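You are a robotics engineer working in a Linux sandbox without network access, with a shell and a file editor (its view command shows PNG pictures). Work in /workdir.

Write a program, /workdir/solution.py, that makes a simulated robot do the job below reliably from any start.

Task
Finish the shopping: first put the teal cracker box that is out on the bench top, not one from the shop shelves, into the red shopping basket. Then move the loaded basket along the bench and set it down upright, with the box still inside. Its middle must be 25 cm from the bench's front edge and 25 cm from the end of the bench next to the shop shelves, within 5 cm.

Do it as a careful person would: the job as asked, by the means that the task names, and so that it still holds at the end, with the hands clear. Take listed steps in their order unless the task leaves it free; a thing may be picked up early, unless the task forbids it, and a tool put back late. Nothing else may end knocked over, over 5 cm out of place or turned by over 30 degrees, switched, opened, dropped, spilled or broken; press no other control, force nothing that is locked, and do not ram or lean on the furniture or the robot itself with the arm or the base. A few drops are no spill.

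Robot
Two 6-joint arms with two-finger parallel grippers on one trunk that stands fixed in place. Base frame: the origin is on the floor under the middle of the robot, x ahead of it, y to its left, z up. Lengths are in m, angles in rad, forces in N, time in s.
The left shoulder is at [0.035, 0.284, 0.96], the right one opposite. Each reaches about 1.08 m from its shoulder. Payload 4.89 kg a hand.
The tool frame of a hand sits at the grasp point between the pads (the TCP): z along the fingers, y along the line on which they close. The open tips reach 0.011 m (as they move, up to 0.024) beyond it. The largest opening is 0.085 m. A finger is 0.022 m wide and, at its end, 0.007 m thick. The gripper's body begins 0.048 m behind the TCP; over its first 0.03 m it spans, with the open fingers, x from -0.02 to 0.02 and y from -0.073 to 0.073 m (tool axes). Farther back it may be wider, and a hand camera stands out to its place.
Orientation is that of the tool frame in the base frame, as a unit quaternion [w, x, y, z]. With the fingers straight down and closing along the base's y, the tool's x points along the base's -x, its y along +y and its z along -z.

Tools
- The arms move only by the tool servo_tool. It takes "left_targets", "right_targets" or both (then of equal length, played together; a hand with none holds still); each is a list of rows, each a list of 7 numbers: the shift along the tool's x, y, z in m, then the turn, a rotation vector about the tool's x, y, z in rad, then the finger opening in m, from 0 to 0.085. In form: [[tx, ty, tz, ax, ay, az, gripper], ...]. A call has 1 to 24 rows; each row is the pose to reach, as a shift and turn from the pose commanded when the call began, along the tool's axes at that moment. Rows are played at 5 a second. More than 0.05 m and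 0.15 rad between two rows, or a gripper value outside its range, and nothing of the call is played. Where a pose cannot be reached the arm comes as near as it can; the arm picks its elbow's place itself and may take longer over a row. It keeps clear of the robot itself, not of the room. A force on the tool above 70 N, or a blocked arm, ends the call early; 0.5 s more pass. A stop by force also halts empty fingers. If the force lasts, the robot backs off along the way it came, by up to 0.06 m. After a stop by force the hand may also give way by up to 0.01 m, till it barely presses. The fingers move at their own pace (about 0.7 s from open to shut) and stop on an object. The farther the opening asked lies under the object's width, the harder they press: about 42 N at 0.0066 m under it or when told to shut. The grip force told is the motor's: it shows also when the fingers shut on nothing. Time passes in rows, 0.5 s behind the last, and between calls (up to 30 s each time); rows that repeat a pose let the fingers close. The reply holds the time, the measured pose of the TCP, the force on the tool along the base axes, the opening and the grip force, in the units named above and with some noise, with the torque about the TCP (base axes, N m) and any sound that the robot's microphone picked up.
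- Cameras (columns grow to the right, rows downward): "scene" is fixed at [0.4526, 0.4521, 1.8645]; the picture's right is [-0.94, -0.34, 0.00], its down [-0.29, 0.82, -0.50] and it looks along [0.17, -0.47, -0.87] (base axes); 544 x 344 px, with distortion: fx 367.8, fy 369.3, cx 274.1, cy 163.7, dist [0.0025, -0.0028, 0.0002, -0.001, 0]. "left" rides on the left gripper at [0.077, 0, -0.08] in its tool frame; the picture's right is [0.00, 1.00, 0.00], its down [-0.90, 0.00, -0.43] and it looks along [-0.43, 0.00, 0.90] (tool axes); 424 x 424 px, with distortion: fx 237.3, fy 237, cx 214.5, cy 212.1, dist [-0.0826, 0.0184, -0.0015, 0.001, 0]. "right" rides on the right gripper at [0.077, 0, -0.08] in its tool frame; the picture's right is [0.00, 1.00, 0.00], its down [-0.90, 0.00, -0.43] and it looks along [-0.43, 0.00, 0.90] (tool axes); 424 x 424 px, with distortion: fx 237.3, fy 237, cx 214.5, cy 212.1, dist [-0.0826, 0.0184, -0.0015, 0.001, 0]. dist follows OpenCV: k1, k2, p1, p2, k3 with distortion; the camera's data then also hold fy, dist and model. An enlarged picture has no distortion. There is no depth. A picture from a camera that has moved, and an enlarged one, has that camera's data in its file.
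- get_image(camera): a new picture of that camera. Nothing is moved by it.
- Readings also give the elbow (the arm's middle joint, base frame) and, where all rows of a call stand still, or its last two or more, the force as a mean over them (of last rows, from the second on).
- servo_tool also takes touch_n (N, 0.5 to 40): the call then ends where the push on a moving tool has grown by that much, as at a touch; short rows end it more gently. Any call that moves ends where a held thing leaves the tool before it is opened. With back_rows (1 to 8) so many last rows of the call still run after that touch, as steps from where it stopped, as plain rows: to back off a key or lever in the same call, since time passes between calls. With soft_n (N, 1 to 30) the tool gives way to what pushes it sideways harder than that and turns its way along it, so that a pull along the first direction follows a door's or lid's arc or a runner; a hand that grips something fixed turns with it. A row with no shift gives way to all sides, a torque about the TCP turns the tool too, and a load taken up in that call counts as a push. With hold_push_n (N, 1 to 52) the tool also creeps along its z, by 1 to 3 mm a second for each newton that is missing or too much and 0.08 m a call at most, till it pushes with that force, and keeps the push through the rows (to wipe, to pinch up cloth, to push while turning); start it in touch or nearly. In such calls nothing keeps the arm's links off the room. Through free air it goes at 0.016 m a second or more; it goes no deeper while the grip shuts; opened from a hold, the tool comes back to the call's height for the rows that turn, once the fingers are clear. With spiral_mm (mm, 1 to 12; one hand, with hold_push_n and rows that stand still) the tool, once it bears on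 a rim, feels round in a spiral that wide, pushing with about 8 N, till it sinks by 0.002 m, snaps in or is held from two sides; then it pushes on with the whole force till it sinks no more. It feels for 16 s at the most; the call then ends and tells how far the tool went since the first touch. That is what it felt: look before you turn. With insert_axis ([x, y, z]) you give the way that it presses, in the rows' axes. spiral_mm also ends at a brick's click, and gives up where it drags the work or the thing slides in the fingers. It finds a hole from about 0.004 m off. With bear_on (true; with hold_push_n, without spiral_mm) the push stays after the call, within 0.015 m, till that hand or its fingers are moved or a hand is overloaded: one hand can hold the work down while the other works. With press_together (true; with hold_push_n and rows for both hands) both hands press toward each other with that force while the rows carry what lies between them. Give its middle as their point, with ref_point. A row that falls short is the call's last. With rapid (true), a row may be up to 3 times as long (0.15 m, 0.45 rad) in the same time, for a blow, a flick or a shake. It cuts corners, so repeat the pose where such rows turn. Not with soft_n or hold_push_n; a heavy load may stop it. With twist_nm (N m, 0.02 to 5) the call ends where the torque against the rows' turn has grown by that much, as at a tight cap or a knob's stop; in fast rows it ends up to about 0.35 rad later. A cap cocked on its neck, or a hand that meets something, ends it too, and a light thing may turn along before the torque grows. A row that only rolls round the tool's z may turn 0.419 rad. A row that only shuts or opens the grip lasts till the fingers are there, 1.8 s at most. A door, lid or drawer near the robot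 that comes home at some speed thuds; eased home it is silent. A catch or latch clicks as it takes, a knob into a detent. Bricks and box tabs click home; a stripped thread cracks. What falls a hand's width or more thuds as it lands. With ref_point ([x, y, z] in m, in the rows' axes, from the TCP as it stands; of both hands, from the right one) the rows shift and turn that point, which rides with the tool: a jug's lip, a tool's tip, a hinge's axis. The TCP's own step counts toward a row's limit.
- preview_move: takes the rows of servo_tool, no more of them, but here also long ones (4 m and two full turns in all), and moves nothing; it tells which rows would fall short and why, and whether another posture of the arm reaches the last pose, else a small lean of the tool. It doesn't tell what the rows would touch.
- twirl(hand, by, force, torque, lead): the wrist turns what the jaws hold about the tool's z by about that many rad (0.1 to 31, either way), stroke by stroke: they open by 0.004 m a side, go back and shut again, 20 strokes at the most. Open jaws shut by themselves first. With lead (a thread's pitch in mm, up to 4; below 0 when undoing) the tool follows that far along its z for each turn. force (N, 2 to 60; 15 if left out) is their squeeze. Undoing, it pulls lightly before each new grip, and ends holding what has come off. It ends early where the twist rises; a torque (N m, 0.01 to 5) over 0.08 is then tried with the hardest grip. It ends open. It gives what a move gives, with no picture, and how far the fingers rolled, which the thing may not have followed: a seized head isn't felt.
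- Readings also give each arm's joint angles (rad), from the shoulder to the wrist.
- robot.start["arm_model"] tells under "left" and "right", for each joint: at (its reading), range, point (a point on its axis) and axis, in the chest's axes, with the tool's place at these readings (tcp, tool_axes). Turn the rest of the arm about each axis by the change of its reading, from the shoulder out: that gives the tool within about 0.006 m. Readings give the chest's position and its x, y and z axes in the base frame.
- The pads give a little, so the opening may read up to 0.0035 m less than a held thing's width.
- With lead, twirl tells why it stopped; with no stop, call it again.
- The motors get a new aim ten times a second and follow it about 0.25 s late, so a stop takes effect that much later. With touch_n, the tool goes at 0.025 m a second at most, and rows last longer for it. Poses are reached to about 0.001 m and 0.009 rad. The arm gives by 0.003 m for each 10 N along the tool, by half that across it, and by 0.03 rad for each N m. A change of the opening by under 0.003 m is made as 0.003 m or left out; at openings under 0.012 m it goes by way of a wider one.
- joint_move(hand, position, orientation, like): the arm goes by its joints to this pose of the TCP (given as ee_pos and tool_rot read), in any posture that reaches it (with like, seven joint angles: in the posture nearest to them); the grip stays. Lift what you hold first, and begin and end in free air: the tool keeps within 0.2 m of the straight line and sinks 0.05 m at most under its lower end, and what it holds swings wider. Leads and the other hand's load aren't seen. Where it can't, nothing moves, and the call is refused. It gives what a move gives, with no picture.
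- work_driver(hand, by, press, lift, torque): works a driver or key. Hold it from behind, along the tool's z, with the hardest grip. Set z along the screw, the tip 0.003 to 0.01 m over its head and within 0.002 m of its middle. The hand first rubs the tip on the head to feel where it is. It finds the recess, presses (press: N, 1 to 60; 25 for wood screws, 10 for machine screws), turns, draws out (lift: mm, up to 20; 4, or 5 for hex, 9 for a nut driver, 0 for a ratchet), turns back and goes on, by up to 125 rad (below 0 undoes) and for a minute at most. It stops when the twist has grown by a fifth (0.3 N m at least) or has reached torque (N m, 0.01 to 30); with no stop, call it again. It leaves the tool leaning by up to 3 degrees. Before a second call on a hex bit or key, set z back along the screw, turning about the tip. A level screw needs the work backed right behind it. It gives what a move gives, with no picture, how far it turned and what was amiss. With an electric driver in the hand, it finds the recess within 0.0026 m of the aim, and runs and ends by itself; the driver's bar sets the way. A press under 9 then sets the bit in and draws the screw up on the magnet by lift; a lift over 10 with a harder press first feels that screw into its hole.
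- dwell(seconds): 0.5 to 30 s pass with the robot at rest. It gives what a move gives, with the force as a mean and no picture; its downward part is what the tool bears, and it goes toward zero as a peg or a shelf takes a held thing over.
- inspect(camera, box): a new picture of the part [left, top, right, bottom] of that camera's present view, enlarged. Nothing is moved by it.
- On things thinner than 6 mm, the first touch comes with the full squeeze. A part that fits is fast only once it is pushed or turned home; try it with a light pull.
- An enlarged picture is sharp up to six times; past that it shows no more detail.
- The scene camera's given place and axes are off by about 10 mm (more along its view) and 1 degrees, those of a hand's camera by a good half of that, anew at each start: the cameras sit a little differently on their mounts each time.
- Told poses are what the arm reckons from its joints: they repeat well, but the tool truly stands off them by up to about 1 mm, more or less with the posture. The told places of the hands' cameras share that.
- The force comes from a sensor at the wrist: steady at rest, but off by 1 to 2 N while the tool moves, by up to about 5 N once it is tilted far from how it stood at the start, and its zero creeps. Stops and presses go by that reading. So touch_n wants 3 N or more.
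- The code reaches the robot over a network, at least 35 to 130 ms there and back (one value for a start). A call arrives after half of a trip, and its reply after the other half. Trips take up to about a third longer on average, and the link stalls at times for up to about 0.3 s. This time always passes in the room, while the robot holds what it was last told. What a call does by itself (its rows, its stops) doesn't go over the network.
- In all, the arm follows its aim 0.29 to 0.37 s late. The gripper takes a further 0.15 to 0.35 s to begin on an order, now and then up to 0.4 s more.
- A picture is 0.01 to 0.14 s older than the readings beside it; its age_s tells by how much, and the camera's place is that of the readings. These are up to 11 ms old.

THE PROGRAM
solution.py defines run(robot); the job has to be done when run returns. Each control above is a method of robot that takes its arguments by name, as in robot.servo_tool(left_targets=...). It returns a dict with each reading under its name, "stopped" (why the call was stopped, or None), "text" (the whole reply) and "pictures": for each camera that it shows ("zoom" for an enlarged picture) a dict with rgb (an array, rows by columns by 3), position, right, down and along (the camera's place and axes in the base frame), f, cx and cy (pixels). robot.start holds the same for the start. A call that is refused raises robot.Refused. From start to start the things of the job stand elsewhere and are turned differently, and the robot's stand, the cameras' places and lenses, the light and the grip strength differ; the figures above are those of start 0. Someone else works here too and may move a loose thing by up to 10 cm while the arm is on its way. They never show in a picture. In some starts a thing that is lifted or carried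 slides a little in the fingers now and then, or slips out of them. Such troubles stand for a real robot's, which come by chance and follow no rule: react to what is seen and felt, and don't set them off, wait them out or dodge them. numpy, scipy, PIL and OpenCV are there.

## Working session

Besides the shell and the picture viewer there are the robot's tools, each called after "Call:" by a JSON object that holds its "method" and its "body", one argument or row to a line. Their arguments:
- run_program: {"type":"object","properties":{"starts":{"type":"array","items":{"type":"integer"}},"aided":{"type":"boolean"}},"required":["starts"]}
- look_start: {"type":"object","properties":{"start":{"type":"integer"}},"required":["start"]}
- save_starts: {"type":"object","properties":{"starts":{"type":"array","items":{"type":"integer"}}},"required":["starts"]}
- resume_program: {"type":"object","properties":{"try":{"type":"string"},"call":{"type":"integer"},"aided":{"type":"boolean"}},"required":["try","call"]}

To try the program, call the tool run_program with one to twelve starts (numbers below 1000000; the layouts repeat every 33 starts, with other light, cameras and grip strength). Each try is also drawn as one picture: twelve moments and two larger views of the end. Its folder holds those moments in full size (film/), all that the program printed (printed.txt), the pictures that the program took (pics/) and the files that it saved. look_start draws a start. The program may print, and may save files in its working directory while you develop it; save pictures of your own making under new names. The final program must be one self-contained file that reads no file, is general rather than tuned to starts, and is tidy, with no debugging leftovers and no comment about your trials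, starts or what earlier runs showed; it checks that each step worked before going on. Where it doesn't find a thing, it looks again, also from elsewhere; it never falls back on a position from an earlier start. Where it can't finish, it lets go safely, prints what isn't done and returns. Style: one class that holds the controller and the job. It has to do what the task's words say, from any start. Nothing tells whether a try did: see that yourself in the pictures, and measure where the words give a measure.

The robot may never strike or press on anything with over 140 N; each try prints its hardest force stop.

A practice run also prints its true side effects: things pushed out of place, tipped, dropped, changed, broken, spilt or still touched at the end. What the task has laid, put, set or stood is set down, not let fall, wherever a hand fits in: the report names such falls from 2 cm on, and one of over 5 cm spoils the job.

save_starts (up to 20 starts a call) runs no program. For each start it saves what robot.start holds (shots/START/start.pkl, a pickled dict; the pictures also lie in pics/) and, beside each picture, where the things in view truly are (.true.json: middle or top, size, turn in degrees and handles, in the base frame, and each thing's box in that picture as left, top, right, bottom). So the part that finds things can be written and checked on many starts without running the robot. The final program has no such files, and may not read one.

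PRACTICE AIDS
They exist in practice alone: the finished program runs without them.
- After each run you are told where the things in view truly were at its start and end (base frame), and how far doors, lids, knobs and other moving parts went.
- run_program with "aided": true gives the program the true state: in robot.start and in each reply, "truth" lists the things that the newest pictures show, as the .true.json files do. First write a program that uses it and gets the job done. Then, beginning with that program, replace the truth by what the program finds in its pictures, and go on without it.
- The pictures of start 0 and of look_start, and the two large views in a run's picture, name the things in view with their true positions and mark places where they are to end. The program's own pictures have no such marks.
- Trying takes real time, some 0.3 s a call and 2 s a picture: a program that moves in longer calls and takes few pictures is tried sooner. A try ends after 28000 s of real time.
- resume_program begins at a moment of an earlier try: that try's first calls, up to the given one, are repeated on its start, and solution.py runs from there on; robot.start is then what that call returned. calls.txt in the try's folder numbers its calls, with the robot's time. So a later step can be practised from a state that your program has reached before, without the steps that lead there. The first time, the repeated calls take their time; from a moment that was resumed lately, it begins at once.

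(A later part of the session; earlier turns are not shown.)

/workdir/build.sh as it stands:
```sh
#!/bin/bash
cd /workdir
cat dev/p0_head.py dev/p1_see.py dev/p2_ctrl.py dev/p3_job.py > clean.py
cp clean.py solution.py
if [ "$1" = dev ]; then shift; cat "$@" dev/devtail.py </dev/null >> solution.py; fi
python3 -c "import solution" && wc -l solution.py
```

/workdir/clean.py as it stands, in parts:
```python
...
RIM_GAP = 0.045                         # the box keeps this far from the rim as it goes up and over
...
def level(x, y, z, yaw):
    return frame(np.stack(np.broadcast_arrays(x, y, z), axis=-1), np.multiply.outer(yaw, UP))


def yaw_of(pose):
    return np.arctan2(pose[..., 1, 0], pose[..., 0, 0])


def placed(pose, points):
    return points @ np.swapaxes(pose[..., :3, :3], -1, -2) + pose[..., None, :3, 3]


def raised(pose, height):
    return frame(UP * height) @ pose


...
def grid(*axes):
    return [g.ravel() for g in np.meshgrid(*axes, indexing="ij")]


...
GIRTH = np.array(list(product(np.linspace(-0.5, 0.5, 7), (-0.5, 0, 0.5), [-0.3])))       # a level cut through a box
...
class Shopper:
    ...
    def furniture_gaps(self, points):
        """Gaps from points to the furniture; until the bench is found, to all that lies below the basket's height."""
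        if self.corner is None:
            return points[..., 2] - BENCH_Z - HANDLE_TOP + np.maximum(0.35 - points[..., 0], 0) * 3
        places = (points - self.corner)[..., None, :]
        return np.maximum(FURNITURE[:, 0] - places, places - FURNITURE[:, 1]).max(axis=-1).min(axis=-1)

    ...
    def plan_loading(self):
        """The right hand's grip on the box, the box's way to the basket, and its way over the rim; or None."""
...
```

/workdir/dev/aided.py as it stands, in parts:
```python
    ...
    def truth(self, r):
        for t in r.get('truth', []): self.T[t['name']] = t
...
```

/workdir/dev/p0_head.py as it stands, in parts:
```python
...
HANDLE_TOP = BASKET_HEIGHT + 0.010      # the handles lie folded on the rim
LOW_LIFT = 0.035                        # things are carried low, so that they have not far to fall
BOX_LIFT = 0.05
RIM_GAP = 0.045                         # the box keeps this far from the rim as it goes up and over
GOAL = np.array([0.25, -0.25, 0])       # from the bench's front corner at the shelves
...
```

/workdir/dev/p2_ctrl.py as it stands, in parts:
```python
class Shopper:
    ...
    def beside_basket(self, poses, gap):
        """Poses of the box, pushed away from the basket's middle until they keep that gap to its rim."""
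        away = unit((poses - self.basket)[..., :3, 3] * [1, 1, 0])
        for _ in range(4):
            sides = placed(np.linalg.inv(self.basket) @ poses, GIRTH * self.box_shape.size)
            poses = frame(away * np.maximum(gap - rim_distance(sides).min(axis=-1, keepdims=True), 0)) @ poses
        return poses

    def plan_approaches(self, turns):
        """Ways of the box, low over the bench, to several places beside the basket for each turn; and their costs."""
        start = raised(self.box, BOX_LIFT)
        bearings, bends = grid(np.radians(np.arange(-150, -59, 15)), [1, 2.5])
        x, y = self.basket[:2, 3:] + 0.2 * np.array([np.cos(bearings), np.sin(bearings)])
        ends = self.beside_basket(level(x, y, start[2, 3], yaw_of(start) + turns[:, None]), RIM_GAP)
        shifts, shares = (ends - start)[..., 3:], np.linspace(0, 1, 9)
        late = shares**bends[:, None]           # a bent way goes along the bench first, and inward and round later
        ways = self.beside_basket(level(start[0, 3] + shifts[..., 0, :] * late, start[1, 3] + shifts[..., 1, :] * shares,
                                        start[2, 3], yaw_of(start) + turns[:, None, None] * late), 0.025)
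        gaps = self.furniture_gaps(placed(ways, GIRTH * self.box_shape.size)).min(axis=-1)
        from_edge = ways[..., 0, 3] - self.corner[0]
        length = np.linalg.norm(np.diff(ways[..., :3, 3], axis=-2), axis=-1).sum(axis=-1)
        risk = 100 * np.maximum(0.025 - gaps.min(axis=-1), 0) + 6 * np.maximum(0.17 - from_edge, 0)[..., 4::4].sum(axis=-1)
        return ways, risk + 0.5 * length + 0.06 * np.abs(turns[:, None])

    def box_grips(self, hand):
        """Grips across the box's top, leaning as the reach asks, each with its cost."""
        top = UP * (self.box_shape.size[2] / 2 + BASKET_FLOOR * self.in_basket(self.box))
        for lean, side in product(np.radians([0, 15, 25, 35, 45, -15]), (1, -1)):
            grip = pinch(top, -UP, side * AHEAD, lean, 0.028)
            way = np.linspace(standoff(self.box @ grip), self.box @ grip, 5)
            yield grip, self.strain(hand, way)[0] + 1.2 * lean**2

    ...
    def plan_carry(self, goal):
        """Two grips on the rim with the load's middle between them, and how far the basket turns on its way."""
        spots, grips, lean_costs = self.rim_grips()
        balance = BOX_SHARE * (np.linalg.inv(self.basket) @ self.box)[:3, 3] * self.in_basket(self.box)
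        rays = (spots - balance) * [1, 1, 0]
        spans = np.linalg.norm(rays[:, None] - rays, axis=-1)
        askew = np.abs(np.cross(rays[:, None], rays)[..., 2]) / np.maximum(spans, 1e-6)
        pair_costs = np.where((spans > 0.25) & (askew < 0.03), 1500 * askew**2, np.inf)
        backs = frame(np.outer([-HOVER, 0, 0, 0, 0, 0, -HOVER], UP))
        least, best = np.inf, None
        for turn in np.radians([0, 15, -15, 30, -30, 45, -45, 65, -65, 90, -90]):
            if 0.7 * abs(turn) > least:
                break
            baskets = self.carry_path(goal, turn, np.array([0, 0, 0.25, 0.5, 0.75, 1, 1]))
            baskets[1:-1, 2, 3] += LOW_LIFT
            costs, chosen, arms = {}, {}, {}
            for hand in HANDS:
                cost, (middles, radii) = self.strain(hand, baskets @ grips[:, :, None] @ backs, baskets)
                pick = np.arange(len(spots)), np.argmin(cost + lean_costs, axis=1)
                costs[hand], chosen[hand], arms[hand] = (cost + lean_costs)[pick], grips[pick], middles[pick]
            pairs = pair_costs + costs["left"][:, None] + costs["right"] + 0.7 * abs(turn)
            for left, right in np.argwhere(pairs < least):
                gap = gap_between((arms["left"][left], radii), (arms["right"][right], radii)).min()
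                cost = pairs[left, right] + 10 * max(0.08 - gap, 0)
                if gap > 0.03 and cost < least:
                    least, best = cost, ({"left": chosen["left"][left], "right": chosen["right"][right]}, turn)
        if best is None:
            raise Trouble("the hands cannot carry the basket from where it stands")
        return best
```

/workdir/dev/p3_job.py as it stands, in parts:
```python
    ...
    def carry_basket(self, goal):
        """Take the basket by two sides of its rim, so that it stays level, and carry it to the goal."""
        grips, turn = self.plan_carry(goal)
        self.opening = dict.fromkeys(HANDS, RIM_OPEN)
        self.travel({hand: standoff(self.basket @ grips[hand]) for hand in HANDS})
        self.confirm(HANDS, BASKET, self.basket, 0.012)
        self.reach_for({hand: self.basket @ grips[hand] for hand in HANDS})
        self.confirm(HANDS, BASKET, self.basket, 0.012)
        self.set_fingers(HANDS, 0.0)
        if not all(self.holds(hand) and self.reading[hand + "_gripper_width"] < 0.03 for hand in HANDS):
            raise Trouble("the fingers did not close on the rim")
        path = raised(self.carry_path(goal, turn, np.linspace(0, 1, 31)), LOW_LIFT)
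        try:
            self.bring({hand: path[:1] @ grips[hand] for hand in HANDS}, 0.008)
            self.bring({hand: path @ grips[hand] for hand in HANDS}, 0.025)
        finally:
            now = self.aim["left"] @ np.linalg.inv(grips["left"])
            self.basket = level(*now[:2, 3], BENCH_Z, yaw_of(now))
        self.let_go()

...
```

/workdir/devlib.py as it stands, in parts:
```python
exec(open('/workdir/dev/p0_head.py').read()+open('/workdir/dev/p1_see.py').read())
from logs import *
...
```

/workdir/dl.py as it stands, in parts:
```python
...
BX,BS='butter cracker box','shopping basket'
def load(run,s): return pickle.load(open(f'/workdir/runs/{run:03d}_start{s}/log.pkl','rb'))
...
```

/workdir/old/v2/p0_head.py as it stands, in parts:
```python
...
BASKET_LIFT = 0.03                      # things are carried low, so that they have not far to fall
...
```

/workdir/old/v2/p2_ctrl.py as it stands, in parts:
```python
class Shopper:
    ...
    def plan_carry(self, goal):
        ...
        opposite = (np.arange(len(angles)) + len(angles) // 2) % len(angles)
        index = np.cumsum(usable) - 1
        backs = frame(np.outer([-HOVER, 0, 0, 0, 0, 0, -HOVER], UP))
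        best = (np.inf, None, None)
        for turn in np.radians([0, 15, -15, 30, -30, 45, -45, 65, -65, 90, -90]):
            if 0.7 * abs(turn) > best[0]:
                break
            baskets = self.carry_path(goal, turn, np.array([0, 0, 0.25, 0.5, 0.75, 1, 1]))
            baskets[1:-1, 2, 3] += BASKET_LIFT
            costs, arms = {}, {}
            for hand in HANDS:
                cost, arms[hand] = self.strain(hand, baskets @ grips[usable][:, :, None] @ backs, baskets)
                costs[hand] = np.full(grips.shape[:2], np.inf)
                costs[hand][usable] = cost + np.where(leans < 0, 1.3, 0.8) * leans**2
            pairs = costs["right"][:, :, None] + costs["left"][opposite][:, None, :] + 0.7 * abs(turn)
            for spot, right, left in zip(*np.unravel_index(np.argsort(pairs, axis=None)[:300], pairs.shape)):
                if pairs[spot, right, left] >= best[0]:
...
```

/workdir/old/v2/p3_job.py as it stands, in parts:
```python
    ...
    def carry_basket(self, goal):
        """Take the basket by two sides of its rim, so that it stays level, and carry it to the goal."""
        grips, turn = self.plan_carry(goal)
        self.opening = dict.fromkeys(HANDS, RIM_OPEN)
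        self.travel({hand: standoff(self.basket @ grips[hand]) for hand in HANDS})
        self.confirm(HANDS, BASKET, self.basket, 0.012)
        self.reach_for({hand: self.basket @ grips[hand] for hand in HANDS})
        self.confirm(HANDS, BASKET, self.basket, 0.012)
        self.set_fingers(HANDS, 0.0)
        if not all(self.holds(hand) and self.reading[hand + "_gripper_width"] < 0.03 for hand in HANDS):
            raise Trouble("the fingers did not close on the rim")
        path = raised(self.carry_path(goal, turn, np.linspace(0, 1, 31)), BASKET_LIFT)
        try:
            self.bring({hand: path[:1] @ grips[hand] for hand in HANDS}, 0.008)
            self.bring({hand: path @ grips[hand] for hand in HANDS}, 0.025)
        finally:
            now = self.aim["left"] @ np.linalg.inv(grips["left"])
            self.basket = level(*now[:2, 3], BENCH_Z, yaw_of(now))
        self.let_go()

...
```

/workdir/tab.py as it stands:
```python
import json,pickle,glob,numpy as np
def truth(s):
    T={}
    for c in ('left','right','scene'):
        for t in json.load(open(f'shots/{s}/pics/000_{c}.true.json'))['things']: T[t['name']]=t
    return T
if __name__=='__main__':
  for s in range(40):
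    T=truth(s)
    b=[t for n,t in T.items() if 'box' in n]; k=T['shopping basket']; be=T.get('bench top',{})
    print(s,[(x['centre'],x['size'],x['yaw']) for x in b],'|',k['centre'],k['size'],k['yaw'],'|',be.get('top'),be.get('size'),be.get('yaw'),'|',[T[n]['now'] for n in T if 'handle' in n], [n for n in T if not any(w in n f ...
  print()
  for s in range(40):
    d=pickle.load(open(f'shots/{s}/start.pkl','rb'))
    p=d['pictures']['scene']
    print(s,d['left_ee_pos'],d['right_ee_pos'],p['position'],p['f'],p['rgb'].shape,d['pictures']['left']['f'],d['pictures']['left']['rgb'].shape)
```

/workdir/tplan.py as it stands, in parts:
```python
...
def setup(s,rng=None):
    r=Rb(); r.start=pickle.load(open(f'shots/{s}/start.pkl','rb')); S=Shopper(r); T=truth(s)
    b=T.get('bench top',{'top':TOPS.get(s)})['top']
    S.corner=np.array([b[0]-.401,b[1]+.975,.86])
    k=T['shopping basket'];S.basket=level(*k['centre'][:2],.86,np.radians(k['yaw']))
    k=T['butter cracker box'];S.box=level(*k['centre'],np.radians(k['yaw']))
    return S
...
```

```bash
cd /workdir && python - <<'EOF'
p='/workdir/dev/p0_head.py'; s=open(p).read()
s=s.replace('''LOW_LIFT = 0.035                        # things are carried low, so that they have not far to fall
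BOX_LIFT = 0.05
''','''BASKET_LIFT = 0.022                     # things are carried low, so that they have not far to fall
BOX_LIFT = 0.05
LOW_LIFT = 0.035                        # from this height a hand feels its way down
''')
open(p,'w').write(s)
p='/workdir/dev/p2_ctrl.py'; s=open(p).read()
s=s.replace('baskets[1:-1, 2, 3] += LOW_LIFT','baskets[1:-1, 2, 3] += BASKET_LIFT')
open(p,'w').write(s)
p='/workdir/dev/p3_job.py'; s=open(p).read()
s=s.replace('np.linspace(0, 1, 31)), LOW_LIFT)','np.linspace(0, 1, 31)), BASKET_LIFT)')
open(p,'w').write(s)
EOF
./build.sh dev; cat tplan.py; python - <<'EOF'
from dl import *
L=load(27,2034); last=None
for i,c in enumerate(L['calls'][:70]):
    T=c['truth']
    if 'cocoa cookie box' in T:
        k=(T['cocoa cookie box']['centre'],T['cocoa cookie box']['yaw'],T[BX]['centre'],T[BX]['yaw'])
        if k!=last: print(i+1,[n for n in c['by'] if n not in ('g','play','sweep','line','call')][-1],k,T['cocoa cookie box']['size']); last=k
print(L['corner'],T['bench top'])
EOF
```

```text
1097 solution.py
import sys,time,pickle
exec(open('clean.py').read())
from tab import truth
class Rb: pass
TOPS={15:[.861,-.325],17:[.861,-.325],23:[.861,-.275],24:[.911,-.375]}
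def setup(s,rng=None):
    r=Rb(); r.start=pickle.load(open(f'shots/{s}/start.pkl','rb')); S=Shopper(r); T=truth(s)
    b=T.get('bench top',{'top':TOPS.get(s)})['top']
    S.corner=np.array([b[0]-.401,b[1]+.975,.86])
    k=T['shopping basket'];S.basket=level(*k['centre'][:2],.86,np.radians(k['yaw']))
    k=T['butter cracker box'];S.box=level(*k['centre'],np.radians(k['yaw']))
    return S
def one(s):
    S=setup(s);t=time.time()
    P=S.plan_loading(); t1=time.time()-t
    if P is None: return f"{s} none"
    P=namedtuple('P','grip approach crossing')(*P)
    rel=lambda Q:(np.linalg.inv(S.basket)@Q)[:2,3].round(2)
    way=np.array([S.box,*P.approach,*P.crossing]); sp=joints_for(S.limb['right'],way@P.grip)[1]
    assert S.view_pose('left',S.basket[:3,3]+.15*UP,.5,way[1:]@P.grip) is not None
    d=(P.approach[-1]-S.basket)[:2,3]
    gaps=S.furniture_gaps(placed(P.approach,GIRTH*S.box_shape.size)).min()
    return (f"{s:2d} lean {np.degrees(np.arccos(-P.grip[2,2])):.0f} turn {np.degrees(np.unwrap(yaw_of(way))[-1]-yaw_of(way[0])):4.0f} low {np.linalg.norm(np.diff(P.approach[:,:2,3],axis=0),axis=1).sum():.2f} "
      f"bear {np.degrees(np.arctan2(d[1],d[0])):.0f} edge {P.approach[-1,0,3]-S.corner[0]:.2f} yaw {np.degrees(yaw_of(P.crossing[-1])-yaw_of(S.basket))%180:3.0f} cross {np.linalg.norm((P.crossing[-1]-P.crossing[0])[:2,3]):.2f} over {rel(P.crossing[-2])} down {rel(P.crossing[-1])} spare {sp.min():.3f} gap {gaps:.3f} t {t1:.1f}")
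if __name__=='__main__':
    from multiprocessing import Pool
    for o in Pool(2).map(one,range(33)): print(o)
16 travel ([0.541, -0.655, 0.95], -90.0, [0.466, -0.576, 0.966], 97.0) [0.105, 0.05, 0.18]
30 bring ([0.549, -0.651, 0.95], -99.0, [0.617, -0.371, 1.015], 179.0) [0.105, 0.05, 0.18]
31 bring ([0.549, -0.651, 0.95], -99.0, [0.631, -0.351, 0.966], -173.0) [0.105, 0.05, 0.18]
56 bring ([0.549, -0.651, 0.95], -99.0, [0.663, -0.329, 1.015], -142.0) [0.105, 0.05, 0.18]
59 bring ([0.549, -0.651, 0.95], -99.0, [0.581, -0.021, 1.017], -142.0) [0.105, 0.05, 0.18]
60 bring ([0.549, -0.651, 0.95], -99.0, [0.581, -0.02, 1.003], -142.0) [0.105, 0.05, 0.18]
61 upward_forces ([0.549, -0.651, 0.95], -99.0, [0.581, -0.021, 1.003], -142.0) [0.105, 0.05, 0.18]
62 set_down ([0.549, -0.651, 0.95], -99.0, [0.581, -0.021, 0.97], -142.0) [0.105, 0.05, 0.18]
63 upward_forces ([0.549, -0.651, 0.95], -99.0, [0.581, -0.021, 0.971], -142.0) [0.105, 0.05, 0.18]
64 set_down ([0.549, -0.651, 0.95], -99.0, [0.581, -0.021, 0.97], -142.0) [0.105, 0.05, 0.18]
[0.4095 0.596  0.86  ] {'name': 'bench top', 'top': [0.811, -0.375, 0.86], 'size': [1.91, 0.762], 'yaw': -90.0}
```

```bash
cd /workdir && python tplan.py; python - <<'EOF'
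exec(open('tplan.py').read().split("if __name__")[0])
S=setup(21); g,a,c=S.plan_loading()
print(np.c_[a[:,:2,3]-S.corner[:2],np.degrees(yaw_of(a)),S.furniture_gaps(placed(a,GIRTH*S.box_shape.size)).min(axis=-1)].round(3))
import glob,json
for s in range(33):
    T=truth(s); S=setup(s)
    if 'cocoa cookie box' in T: print(s,(np.array(T['cocoa cookie box']['centre'])-S.corner).round(3),T['cocoa cookie box']['yaw'],end='; ')
EOF
```

```text
 0 lean 45 turn   30 low 0.11 bear -105 edge 0.21 yaw 153 cross 0.34 over [-0.05  0.04] down [-0.  0.] spare 0.057 gap 0.052 t 1.4
 1 lean 25 turn  -90 low 0.22 bear -75 edge 0.23 yaw 136 cross 0.32 over [ 0.   -0.03] down [0. 0.] spare 0.062 gap 0.052 t 1.6
 2 lean 35 turn  -30 low 0.09 bear -75 edge 0.23 yaw 135 cross 0.32 over [ 0. -0.] down [ 0. -0.] spare 0.061 gap 0.052 t 1.3
 3 lean 35 turn  -15 low 0.17 bear -90 edge 0.23 yaw  70 cross 0.26 over [0.06 0.01] down [0. 0.] spare 0.067 gap 0.052 t 1.6
 4 lean 35 turn    0 low 0.03 bear -105 edge 0.20 yaw 137 cross 0.34 over [ 0.09 -0.03] down [0. 0.] spare 0.062 gap 0.052 t 1.5
 5 lean 45 turn   45 low 0.22 bear -105 edge 0.26 yaw 143 cross 0.32 over [ 0.09 -0.03] down [0. 0.] spare 0.046 gap 0.052 t 1.6
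 6 lean 25 turn  -30 low 0.13 bear -75 edge 0.23 yaw  57 cross 0.26 over [0. 0.] down [0. 0.] spare 0.064 gap 0.052 t 1.3
 7 lean 35 turn   30 low 0.18 bear -105 edge 0.20 yaw 162 cross 0.33 over [-0.09  0.05] down [-0.  0.] spare 0.068 gap 0.052 t 1.3
 8 lean 35 turn  -30 low 0.15 bear -105 edge 0.21 yaw  57 cross 0.27 over [0.1  0.03] down [ 0. -0.] spare 0.048 gap 0.052 t 0.8
 9 lean 45 turn   60 low 0.17 bear -90 edge 0.21 yaw 175 cross 0.33 over [ 0.09 -0.06] down [0. 0.] spare 0.068 gap 0.052 t 1.4
10 lean 35 turn  -45 low 0.18 bear -75 edge 0.24 yaw 144 cross 0.33 over [0. 0.] down [0. 0.] spare 0.062 gap 0.052 t 1.7
11 lean 15 turn   60 low 0.10 bear -105 edge 0.18 yaw 158 cross 0.27 over [-0.09 -0.02] down [0. 0.] spare 0.061 gap 0.037 t 1.5
12 lean 15 turn  -15 low 0.19 bear -75 edge 0.24 yaw 126 cross 0.31 over [-0.   -0.03] down [-0.  0.] spare 0.060 gap 0.029 t 1.3
13 lean 35 turn  -90 low 0.34 bear -90 edge 0.20 yaw  80 cross 0.26 over [-0.12 -0.03] down [0. 0.] spare 0.054 gap 0.052 t 0.7
14 lean 35 turn   15 low 0.33 bear -90 edge 0.27 yaw  60 cross 0.26 over [0.1  0.03] down [0. 0.] spare 0.057 gap 0.052 t 1.6
15 lean 35 turn  -60 low 0.11 bear -105 edge 0.18 yaw  65 cross 0.27 over [0.11 0.  ] down [0. 0.] spare 0.062 gap 0.052 t 1.6
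16 lean 15 turn   30 low 0.22 bear -105 edge 0.23 yaw   9 cross 0.24 over [0.09 0.06] down [0. 0.] spare 0.060 gap 0.038 t 0.6
17 lean 35 turn   15 low 0.09 bear -75 edge 0.24 yaw  69 cross 0.27 over [0. 0.] down [0. 0.] spare 0.065 gap 0.052 t 1.3
18 lean 45 turn  -15 low 0.31 bear -75 edge 0.26 yaw 150 cross 0.33 over [-0.05  0.04] down [0. 0.] spare 0.057 gap 0.052 t 1.6
19 lean 25 turn   30 low 0.05 bear -105 edge 0.19 yaw  28 cross 0.28 over [0.09 0.  ] down [0. 0.] spare 0.074 gap 0.052 t 1.4
20 lean 35 turn  -30 low 0.31 bear -90 edge 0.24 yaw  44 cross 0.26 over [0.05 0.03] down [-0.  0.] spare 0.061 gap 0.029 t 1.7
21 lean 15 turn   90 low 0.30 bear -90 edge 0.17 yaw  94 cross 0.29 over [ 0.   -0.01] down [0.   0.01] spare 0.060 gap -0.001 t 1.7
22 lean 45 turn  -30 low 0.10 bear -90 edge 0.23 yaw 172 cross 0.33 over [-0.09  0.03] down [0. 0.] spare 0.061 gap 0.052 t 1.7
23 lean 15 turn   15 low 0.03 bear -105 edge 0.20 yaw   3 cross 0.25 over [0.1  0.06] down [ 0. -0.] spare 0.029 gap 0.052 t 0.5
24 lean 35 turn    0 low 0.14 bear -75 edge 0.25 yaw  53 cross 0.27 over [ 0. -0.] down [ 0. -0.] spare 0.071 gap 0.052 t 1.3
25 lean 35 turn  -45 low 0.42 bear -105 edge 0.21 yaw 160 cross 0.32 over [ 0.09 -0.05] down [-0.  0.] spare 0.068 gap 0.013 t 0.8
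26 lean 15 turn   15 low 0.17 bear -90 edge 0.20 yaw 165 cross 0.24 over [-0.09 -0.05] down [-0.  0.] spare 0.061 gap 0.052 t 1.1
27 lean 15 turn   30 low 0.18 bear -90 edge 0.23 yaw 116 cross 0.31 over [-0.11  0.03] down [ 0. -0.] spare 0.060 gap 0.052 t 1.3
28 lean 35 turn  -30 low 0.06 bear -105 edge 0.20 yaw 152 cross 0.32 over [-0.09  0.04] down [-0.  0.] spare 0.046 gap 0.052 t 1.4
29 lean 15 turn   -0 low 0.02 bear -75 edge 0.21 yaw 121 cross 0.32 over [0. 0.] down [0. 0.] spare 0.076 gap 0.052 t 0.9
30 lean 15 turn   60 low 0.12 bear -75 edge 0.22 yaw 120 cross 0.32 over [0. 0.] down [0. 0.] spare 0.080 gap 0.050 t 1.0
31 lean 35 turn   15 low 0.21 bear -75 edge 0.25 yaw  55 cross 0.28 over [0. 0.] down [0. 0.] spare 0.068 gap 0.052 t 1.3
32 lean 35 turn  -90 low 0.09 bear -90 edge 0.19 yaw 152 cross 0.32 over [0.   0.02] down [0. 0.] spare 0.065 gap 0.052 t 1.3
[[ 5.6000e-02 -1.1760e+00  9.7000e+01 -1.0000e-03]
 [ 7.0000e-02 -1.1420e+00  1.0825e+02 -0.0000e+00]
 [ 8.4000e-02 -1.1070e+00  1.1950e+02  1.9000e-02]
 [ 9.8000e-02 -1.0730e+00  1.3075e+02  5.2000e-02]
 [ 1.1200e-01 -1.0390e+00  1.4200e+02  5.2000e-02]
 [ 1.2700e-01 -1.0050e+00  1.5325e+02  5.2000e-02]
 [ 1.4100e-01 -9.7000e-01  1.6450e+02  5.2000e-02]
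 [ 1.5500e-01 -9.3600e-01  1.7575e+02  5.2000e-02]
 [ 1.6900e-01 -9.0200e-01 -1.7300e+02  5.2000e-02]]
```

```bash
cd /workdir && python - <<'EOF'
p='/workdir/dev/p2_ctrl.py'; s=open(p).read()
old=s[s.index('        risk = 100 * np.maximum(0.025 - gaps.min'):s.index('    def box_grips')]
new='''        grazing, brink = np.maximum(0.025 - gaps, 0).sum(axis=-1), np.maximum(0.17 - from_edge[..., 4::4], 0).sum(axis=-1)
        return ways, 100 * grazing + 6 * brink + 0.5 * length + 0.06 * np.abs(turns[:, None])

'''
s=s.replace(old,new); open(p,'w').write(s)
EOF
./build.sh dev; python tplan.py | awk '{ if ($1==21||$1==25||$1==20||$1==12||$1==11||$1==16) print }'; python - <<'EOF'
exec(open('tplan.py').read().split("if __name__")[0])
np.set_printoptions(suppress=True)
for s in (21,25):
    S=setup(s); g,a,c=S.plan_loading()
    print(np.c_[a[:,:2,3]-S.corner[:2],np.degrees(yaw_of(a)),S.furniture_gaps(placed(a,GIRTH*S.box_shape.size)).min(axis=-1)].round(3))
EOF
```

```text
1097 solution.py
11 lean 15 turn   60 low 0.10 bear -105 edge 0.18 yaw 158 cross 0.27 over [-0.09 -0.02] down [0. 0.] spare 0.061 gap 0.037 t 1.1
12 lean 15 turn  -15 low 0.19 bear -75 edge 0.24 yaw 126 cross 0.31 over [-0.   -0.03] down [-0.  0.] spare 0.060 gap 0.029 t 1.1
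16 lean 15 turn   30 low 0.22 bear -105 edge 0.23 yaw   9 cross 0.24 over [0.09 0.06] down [0. 0.] spare 0.060 gap 0.038 t 0.7
20 lean 35 turn  -30 low 0.31 bear -90 edge 0.24 yaw  44 cross 0.26 over [0.05 0.03] down [-0.  0.] spare 0.061 gap 0.029 t 1.2
21 lean 15 turn -150 low 0.29 bear -120 edge 0.01 yaw  34 cross 0.32 over [ 0.09 -0.04] down [ 0. -0.] spare 0.058 gap -0.001 t 1.4
25 lean 35 turn  -45 low 0.50 bear -150 edge 0.00 yaw 160 cross 0.34 over [ 0.09 -0.05] down [-0.  0.] spare 0.068 gap 0.017 t 0.6
[[  0.056  -1.176  97.     -0.001]
 [  0.05   -1.14   78.25    0.021]
 [  0.045  -1.104  59.5     0.043]
 [  0.039  -1.069  40.75    0.052]
 [  0.034  -1.033  22.      0.052]
 [  0.028  -0.997   3.25    0.052]
 [  0.022  -0.961 -15.5     0.052]
 [  0.017  -0.925 -34.25    0.052]
 [  0.011  -0.889 -53.      0.052]]
[[   0.037   -1.242  -82.       0.017]
 [   0.033   -1.179  -87.625    0.027]
 [   0.029   -1.116  -93.25     0.036]
 [   0.025   -1.054  -98.875    0.052]
 [   0.021   -0.991 -104.5      0.052]
 [   0.016   -0.928 -110.125    0.052]
 [   0.012   -0.865 -115.75     0.052]
 [   0.008   -0.802 -121.375    0.052]
 [   0.004   -0.74  -127.       0.052]]
```

```bash
cd /workdir && python - <<'EOF'
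p='/workdir/dev/p2_ctrl.py'; s=open(p).read()
s=s.replace("bearings, bends = grid(np.radians(np.arange(-150, -59, 15)), [1, 2.5])","bearings, delays = grid(np.radians(np.arange(-150, -59, 15)), [0, 0.25, 0.5])")
s=s.replace("""        late = shares**bends[:, None]           # a bent way goes along the bench first, and inward and round later
""","""        late = np.clip((shares - delays[:, None]) / (1 - delays[:, None]), 0, 1)        # inward and round
""")
s=s.replace("np.maximum(0.025 - gaps, 0).sum(axis=-1), np","np.maximum(0.015 - gaps, 0).sum(axis=-1), np")
open(p,'w').write(s)
EOF
./build.sh dev; python tplan.py ; python - <<'EOF'
exec(open('tplan.py').read().split("if __name__")[0])
np.set_printoptions(suppress=True)
for s in (21,25):
    S=setup(s); g,a,c=S.plan_loading()
    print(np.c_[a[:,:2,3]-S.corner[:2],np.degrees(yaw_of(a)),S.furniture_gaps(placed(a,GIRTH*S.box_shape.size)).min(axis=-1)].round(3))
EOF
```

```text
1097 solution.py
 0 lean 45 turn   30 low 0.11 bear -105 edge 0.21 yaw 153 cross 0.34 over [-0.05  0.04] down [-0.  0.] spare 0.057 gap 0.052 t 2.2
 1 lean 25 turn  -90 low 0.22 bear -75 edge 0.23 yaw 136 cross 0.32 over [ 0.   -0.03] down [0. 0.] spare 0.062 gap 0.052 t 1.8
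 2 lean 35 turn  -30 low 0.09 bear -75 edge 0.23 yaw 135 cross 0.32 over [ 0. -0.] down [ 0. -0.] spare 0.061 gap 0.052 t 1.6
 3 lean 35 turn  -15 low 0.17 bear -90 edge 0.23 yaw  70 cross 0.26 over [0.06 0.01] down [0. 0.] spare 0.067 gap 0.052 t 1.8
 4 lean 35 turn    0 low 0.03 bear -105 edge 0.20 yaw 137 cross 0.34 over [ 0.09 -0.03] down [0. 0.] spare 0.062 gap 0.052 t 1.9
 5 lean 45 turn   45 low 0.22 bear -105 edge 0.26 yaw 143 cross 0.32 over [ 0.09 -0.03] down [0. 0.] spare 0.046 gap 0.052 t 1.8
 6 lean 25 turn  -30 low 0.13 bear -75 edge 0.23 yaw  57 cross 0.26 over [0. 0.] down [0. 0.] spare 0.064 gap 0.052 t 1.4
 7 lean 35 turn   30 low 0.18 bear -105 edge 0.20 yaw 162 cross 0.33 over [-0.09  0.05] down [-0.  0.] spare 0.068 gap 0.052 t 1.9
 8 lean 35 turn  -30 low 0.15 bear -105 edge 0.21 yaw  57 cross 0.27 over [0.1  0.03] down [ 0. -0.] spare 0.048 gap 0.052 t 1.2
 9 lean 45 turn   60 low 0.17 bear -90 edge 0.21 yaw 175 cross 0.33 over [ 0.09 -0.06] down [0. 0.] spare 0.068 gap 0.052 t 1.6
10 lean 35 turn  -45 low 0.18 bear -75 edge 0.24 yaw 144 cross 0.33 over [0. 0.] down [0. 0.] spare 0.062 gap 0.052 t 1.8
11 lean 15 turn   60 low 0.10 bear -105 edge 0.18 yaw 158 cross 0.27 over [-0.09 -0.02] down [0. 0.] spare 0.061 gap 0.037 t 2.3
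12 lean 15 turn  -15 low 0.19 bear -75 edge 0.24 yaw 126 cross 0.31 over [-0.   -0.03] down [-0.  0.] spare 0.060 gap 0.029 t 2.2
13 lean 35 turn  -90 low 0.34 bear -90 edge 0.20 yaw  80 cross 0.26 over [-0.12 -0.03] down [0. 0.] spare 0.054 gap 0.052 t 1.1
14 lean 35 turn   15 low 0.33 bear -90 edge 0.27 yaw  60 cross 0.26 over [0.1  0.03] down [0. 0.] spare 0.057 gap 0.052 t 2.5
15 lean 35 turn  -60 low 0.11 bear -105 edge 0.18 yaw  65 cross 0.27 over [0.11 0.  ] down [0. 0.] spare 0.062 gap 0.052 t 2.3
16 lean 15 turn   30 low 0.22 bear -105 edge 0.23 yaw   9 cross 0.24 over [0.09 0.06] down [0. 0.] spare 0.060 gap 0.038 t 0.9
17 lean 35 turn   15 low 0.09 bear -75 edge 0.24 yaw  69 cross 0.27 over [0. 0.] down [0. 0.] spare 0.065 gap 0.052 t 1.5
18 lean 45 turn  -15 low 0.31 bear -75 edge 0.26 yaw 150 cross 0.33 over [-0.05  0.04] down [0. 0.] spare 0.057 gap 0.052 t 1.8
19 lean 25 turn   30 low 0.05 bear -105 edge 0.19 yaw  28 cross 0.28 over [0.09 0.  ] down [0. 0.] spare 0.074 gap 0.052 t 1.5
20 lean 35 turn  -30 low 0.31 bear -90 edge 0.24 yaw  44 cross 0.26 over [0.05 0.03] down [-0.  0.] spare 0.061 gap 0.029 t 2.5
21 lean 15 turn -150 low 0.24 bear -105 edge 0.08 yaw  34 cross 0.34 over [ 0.09 -0.04] down [ 0. -0.] spare 0.058 gap -0.001 t 2.6
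22 lean 45 turn  -30 low 0.10 bear -90 edge 0.23 yaw 172 cross 0.33 over [-0.09  0.03] down [0. 0.] spare 0.061 gap 0.052 t 2.5
23 lean 15 turn   15 low 0.03 bear -105 edge 0.20 yaw   3 cross 0.25 over [0.1  0.06] down [ 0. -0.] spare 0.029 gap 0.052 t 0.6
24 lean 35 turn    0 low 0.14 bear -75 edge 0.25 yaw  53 cross 0.27 over [ 0. -0.] down [ 0. -0.] spare 0.071 gap 0.052 t 1.9
25 lean 45 turn  -30 low 0.45 bear -90 edge 0.30 yaw 175 cross 0.33 over [ 0.05 -0.03] down [-0.  0.] spare 0.057 gap 0.016 t 0.9
26 lean 15 turn   15 low 0.17 bear -90 edge 0.20 yaw 165 cross 0.24 over [-0.09 -0.05] down [-0.  0.] spare 0.061 gap 0.052 t 1.6
27 lean 15 turn   30 low 0.18 bear -90 edge 0.23 yaw 116 cross 0.31 over [-0.11  0.03] down [ 0. -0.] spare 0.060 gap 0.052 t 2.0
28 lean 35 turn  -30 low 0.06 bear -105 edge 0.20 yaw 152 cross 0.32 over [-0.09  0.04] down [-0.  0.] spare 0.046 gap 0.052 t 2.0
29 lean 15 turn   -0 low 0.02 bear -75 edge 0.21 yaw 121 cross 0.32 over [0. 0.] down [0. 0.] spare 0.076 gap 0.052 t 1.7
30 lean 15 turn   60 low 0.12 bear -75 edge 0.22 yaw 120 cross 0.32 over [0. 0.] down [0. 0.] spare 0.080 gap 0.050 t 1.9
31 lean 35 turn   15 low 0.21 bear -75 edge 0.25 yaw  55 cross 0.28 over [0. 0.] down [0. 0.] spare 0.068 gap 0.052 t 2.4
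32 lean 35 turn  -90 low 0.09 bear -90 edge 0.19 yaw 152 cross 0.32 over [0.   0.02] down [0. 0.] spare 0.065 gap 0.052 t 2.0
[[  0.056  -1.176  97.     -0.001]
 [  0.059  -1.147  78.25    0.012]
 [  0.063  -1.117  59.5     0.027]
 [  0.066  -1.088  40.75    0.052]
 [  0.069  -1.058  22.      0.052]
 [  0.072  -1.029   3.25    0.052]
 [  0.076  -1.    -15.5     0.052]
 [  0.079  -0.97  -34.25    0.052]
 [  0.082  -0.941 -53.      0.052]]
[[   0.037   -1.242  -82.       0.017]
 [   0.037   -1.2    -82.       0.017]
 [   0.037   -1.158  -82.       0.017]
 [   0.08    -1.116  -87.       0.016]
 [   0.123   -1.073  -92.       0.052]
 [   0.167   -1.031  -97.       0.052]
 [   0.21    -0.989 -102.       0.052]
 [   0.253   -0.947 -107.       0.052]
 [   0.296   -0.905 -112.       0.052]]
```

```bash
cd /workdir && python - <<'EOF'
p='/workdir/dev/p2_ctrl.py'; s=open(p).read()
old=s[s.index('    def plan_approaches'):s.index('    def box_grips')]
new='''    def plan_approaches(self, turns):
        """Ways of the box, low over the bench, to several places beside the basket for each turn; and their costs.

        A way may run along the bench for a while before it goes inward and round.
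        """
        start = raised(self.box, BOX_LIFT)
        bearings, delays = grid(np.radians(np.arange(-150, -59, 15)), [0, 0.25, 0.5])
        x, y = self.basket[:2, 3:] + 0.2 * np.array([np.cos(bearings), np.sin(bearings)])
        ends = self.beside_basket(level(x, y, start[2, 3], yaw_of(start) + turns[:, None]), RIM_GAP)
        shift_x, shift_y = np.moveaxis((ends - start)[..., :2, 3:], -2, 0)
        shares = np.linspace(0, 1, 25)
        late = np.clip((shares - delays[:, None]) / (1 - delays[:, None]), 0, 1)
        ways = self.beside_basket(level(start[0, 3] + shift_x * late, start[1, 3] + shift_y * shares, start[2, 3],
                                        yaw_of(start) + turns[:, None, None] * late), 0.025)
        gaps = self.furniture_gaps(placed(ways, GIRTH * self.box_shape.size)).min(axis=-1)
        grazing = np.maximum(np.minimum(gaps[..., :1], 0.025) - gaps, 0).max(axis=-1)
        brink = np.maximum(self.corner[0] + 0.17 - ways[..., 12::12, 0, 3], 0).sum(axis=-1)
        length = np.linalg.norm(np.diff(ways[..., :3, 3], axis=-2), axis=-1).sum(axis=-1)
        return ways[:, :, ::3], 100 * grazing + 6 * brink + 0.5 * length + 0.06 * np.abs(turns[:, None])

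'''
s=s.replace(old,new); open(p,'w').write(s)
EOF
./build.sh dev; python tplan.py | awk '{ if ($1==21||$1==25||$1==20||$1==12||$1==11||$1==16||$1==0) print }' ; python - <<'EOF'
exec(open('tplan.py').read().split("if __name__")[0])
np.set_printoptions(suppress=True)
for s in (21,25):
    S=setup(s); g,a,c=S.plan_loading()
    print(np.c_[a[:,:2,3]-S.corner[:2],np.degrees(yaw_of(a)),S.furniture_gaps(placed(a,GIRTH*S.box_shape.size)).min(axis=-1)].round(3))
EOF
```

```text
1101 solution.py
 0 lean 45 turn   30 low 0.11 bear -105 edge 0.21 yaw 153 cross 0.34 over [-0.05  0.04] down [-0.  0.] spare 0.057 gap 0.052 t 2.3
11 lean 15 turn   60 low 0.10 bear -105 edge 0.18 yaw 158 cross 0.27 over [-0.09 -0.02] down [0. 0.] spare 0.061 gap 0.037 t 2.3
12 lean 15 turn  -15 low 0.19 bear -75 edge 0.24 yaw 126 cross 0.31 over [-0.   -0.03] down [-0.  0.] spare 0.060 gap 0.029 t 2.1
16 lean 15 turn   30 low 0.22 bear -105 edge 0.23 yaw   9 cross 0.24 over [0.09 0.06] down [0. 0.] spare 0.060 gap 0.038 t 1.0
20 lean 35 turn  -30 low 0.31 bear -90 edge 0.24 yaw  44 cross 0.26 over [0.05 0.03] down [-0.  0.] spare 0.061 gap 0.029 t 2.7
21 lean 15 turn  -60 low 0.34 bear -75 edge 0.25 yaw 124 cross 0.32 over [ 0. -0.] down [ 0. -0.] spare 0.059 gap -0.001 t 2.3
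25 lean 35 turn  -45 low 0.43 bear -105 edge 0.21 yaw 160 cross 0.32 over [ 0.09 -0.05] down [-0.  0.] spare 0.068 gap 0.017 t 1.4
[[ 0.056 -1.176 97.    -0.001]
 [ 0.056 -1.144 97.    -0.001]
 [ 0.056 -1.113 97.     0.022]
 [ 0.089 -1.081 87.     0.049]
 [ 0.121 -1.05  77.     0.052]
 [ 0.154 -1.018 67.     0.052]
 [ 0.186 -0.987 57.     0.052]
 [ 0.219 -0.955 47.     0.052]
 [ 0.251 -0.924 37.     0.052]]
[[   0.037   -1.242  -82.       0.017]
 [   0.037   -1.197  -82.       0.017]
 [   0.037   -1.152  -82.       0.017]
 [   0.037   -1.107  -82.       0.029]
 [   0.037   -1.062  -82.       0.052]
 [   0.081   -1.017  -93.25     0.052]
 [   0.125   -0.973 -104.5      0.052]
 [   0.169   -0.928 -115.75     0.052]
 [   0.212   -0.883 -127.       0.052]]
```

```bash
cd /workdir && sed -i 's/\[0, 0.25, 0.5\])$/[0, 0.2, 0.35, 0.5])/' dev/p2_ctrl.py && ./build.sh dev && python - <<'EOF'
exec(open('tplan.py').read().split("if __name__")[0])
np.set_printoptions(suppress=True)
for s in (21,25):
    S=setup(s); g,a,c=S.plan_loading()
    print(np.c_[a[:,:2,3]-S.corner[:2],np.degrees(yaw_of(a)),S.furniture_gaps(placed(a,GIRTH*S.box_shape.size)).min(axis=-1)].round(3).tolist())
EOF
```

```text
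1101 solution.py
[[0.056, -1.176, 97.0, -0.001], [0.056, -1.144, 97.0, -0.001], [0.068, -1.113, 93.25, 0.019], [0.099, -1.081, 83.875, 0.048], [0.129, -1.05, 74.5, 0.052], [0.16, -1.018, 65.125, 0.052], [0.19, -0.987, 55.75, 0.052], [0.221, -0.955, 46.375, 0.052], [0.251, -0.924, 37.0, 0.052]]
[[0.037, -1.242, -82.0, 0.017], [0.037, -1.2, -82.0, 0.017], [0.037, -1.158, -82.0, 0.017], [0.047, -1.116, -83.154, 0.02], [0.097, -1.073, -88.923, 0.052], [0.147, -1.031, -94.692, 0.052], [0.196, -0.989, -100.462, 0.052], [0.246, -0.947, -106.231, 0.052], [0.296, -0.905, -112.0, 0.052]]
```

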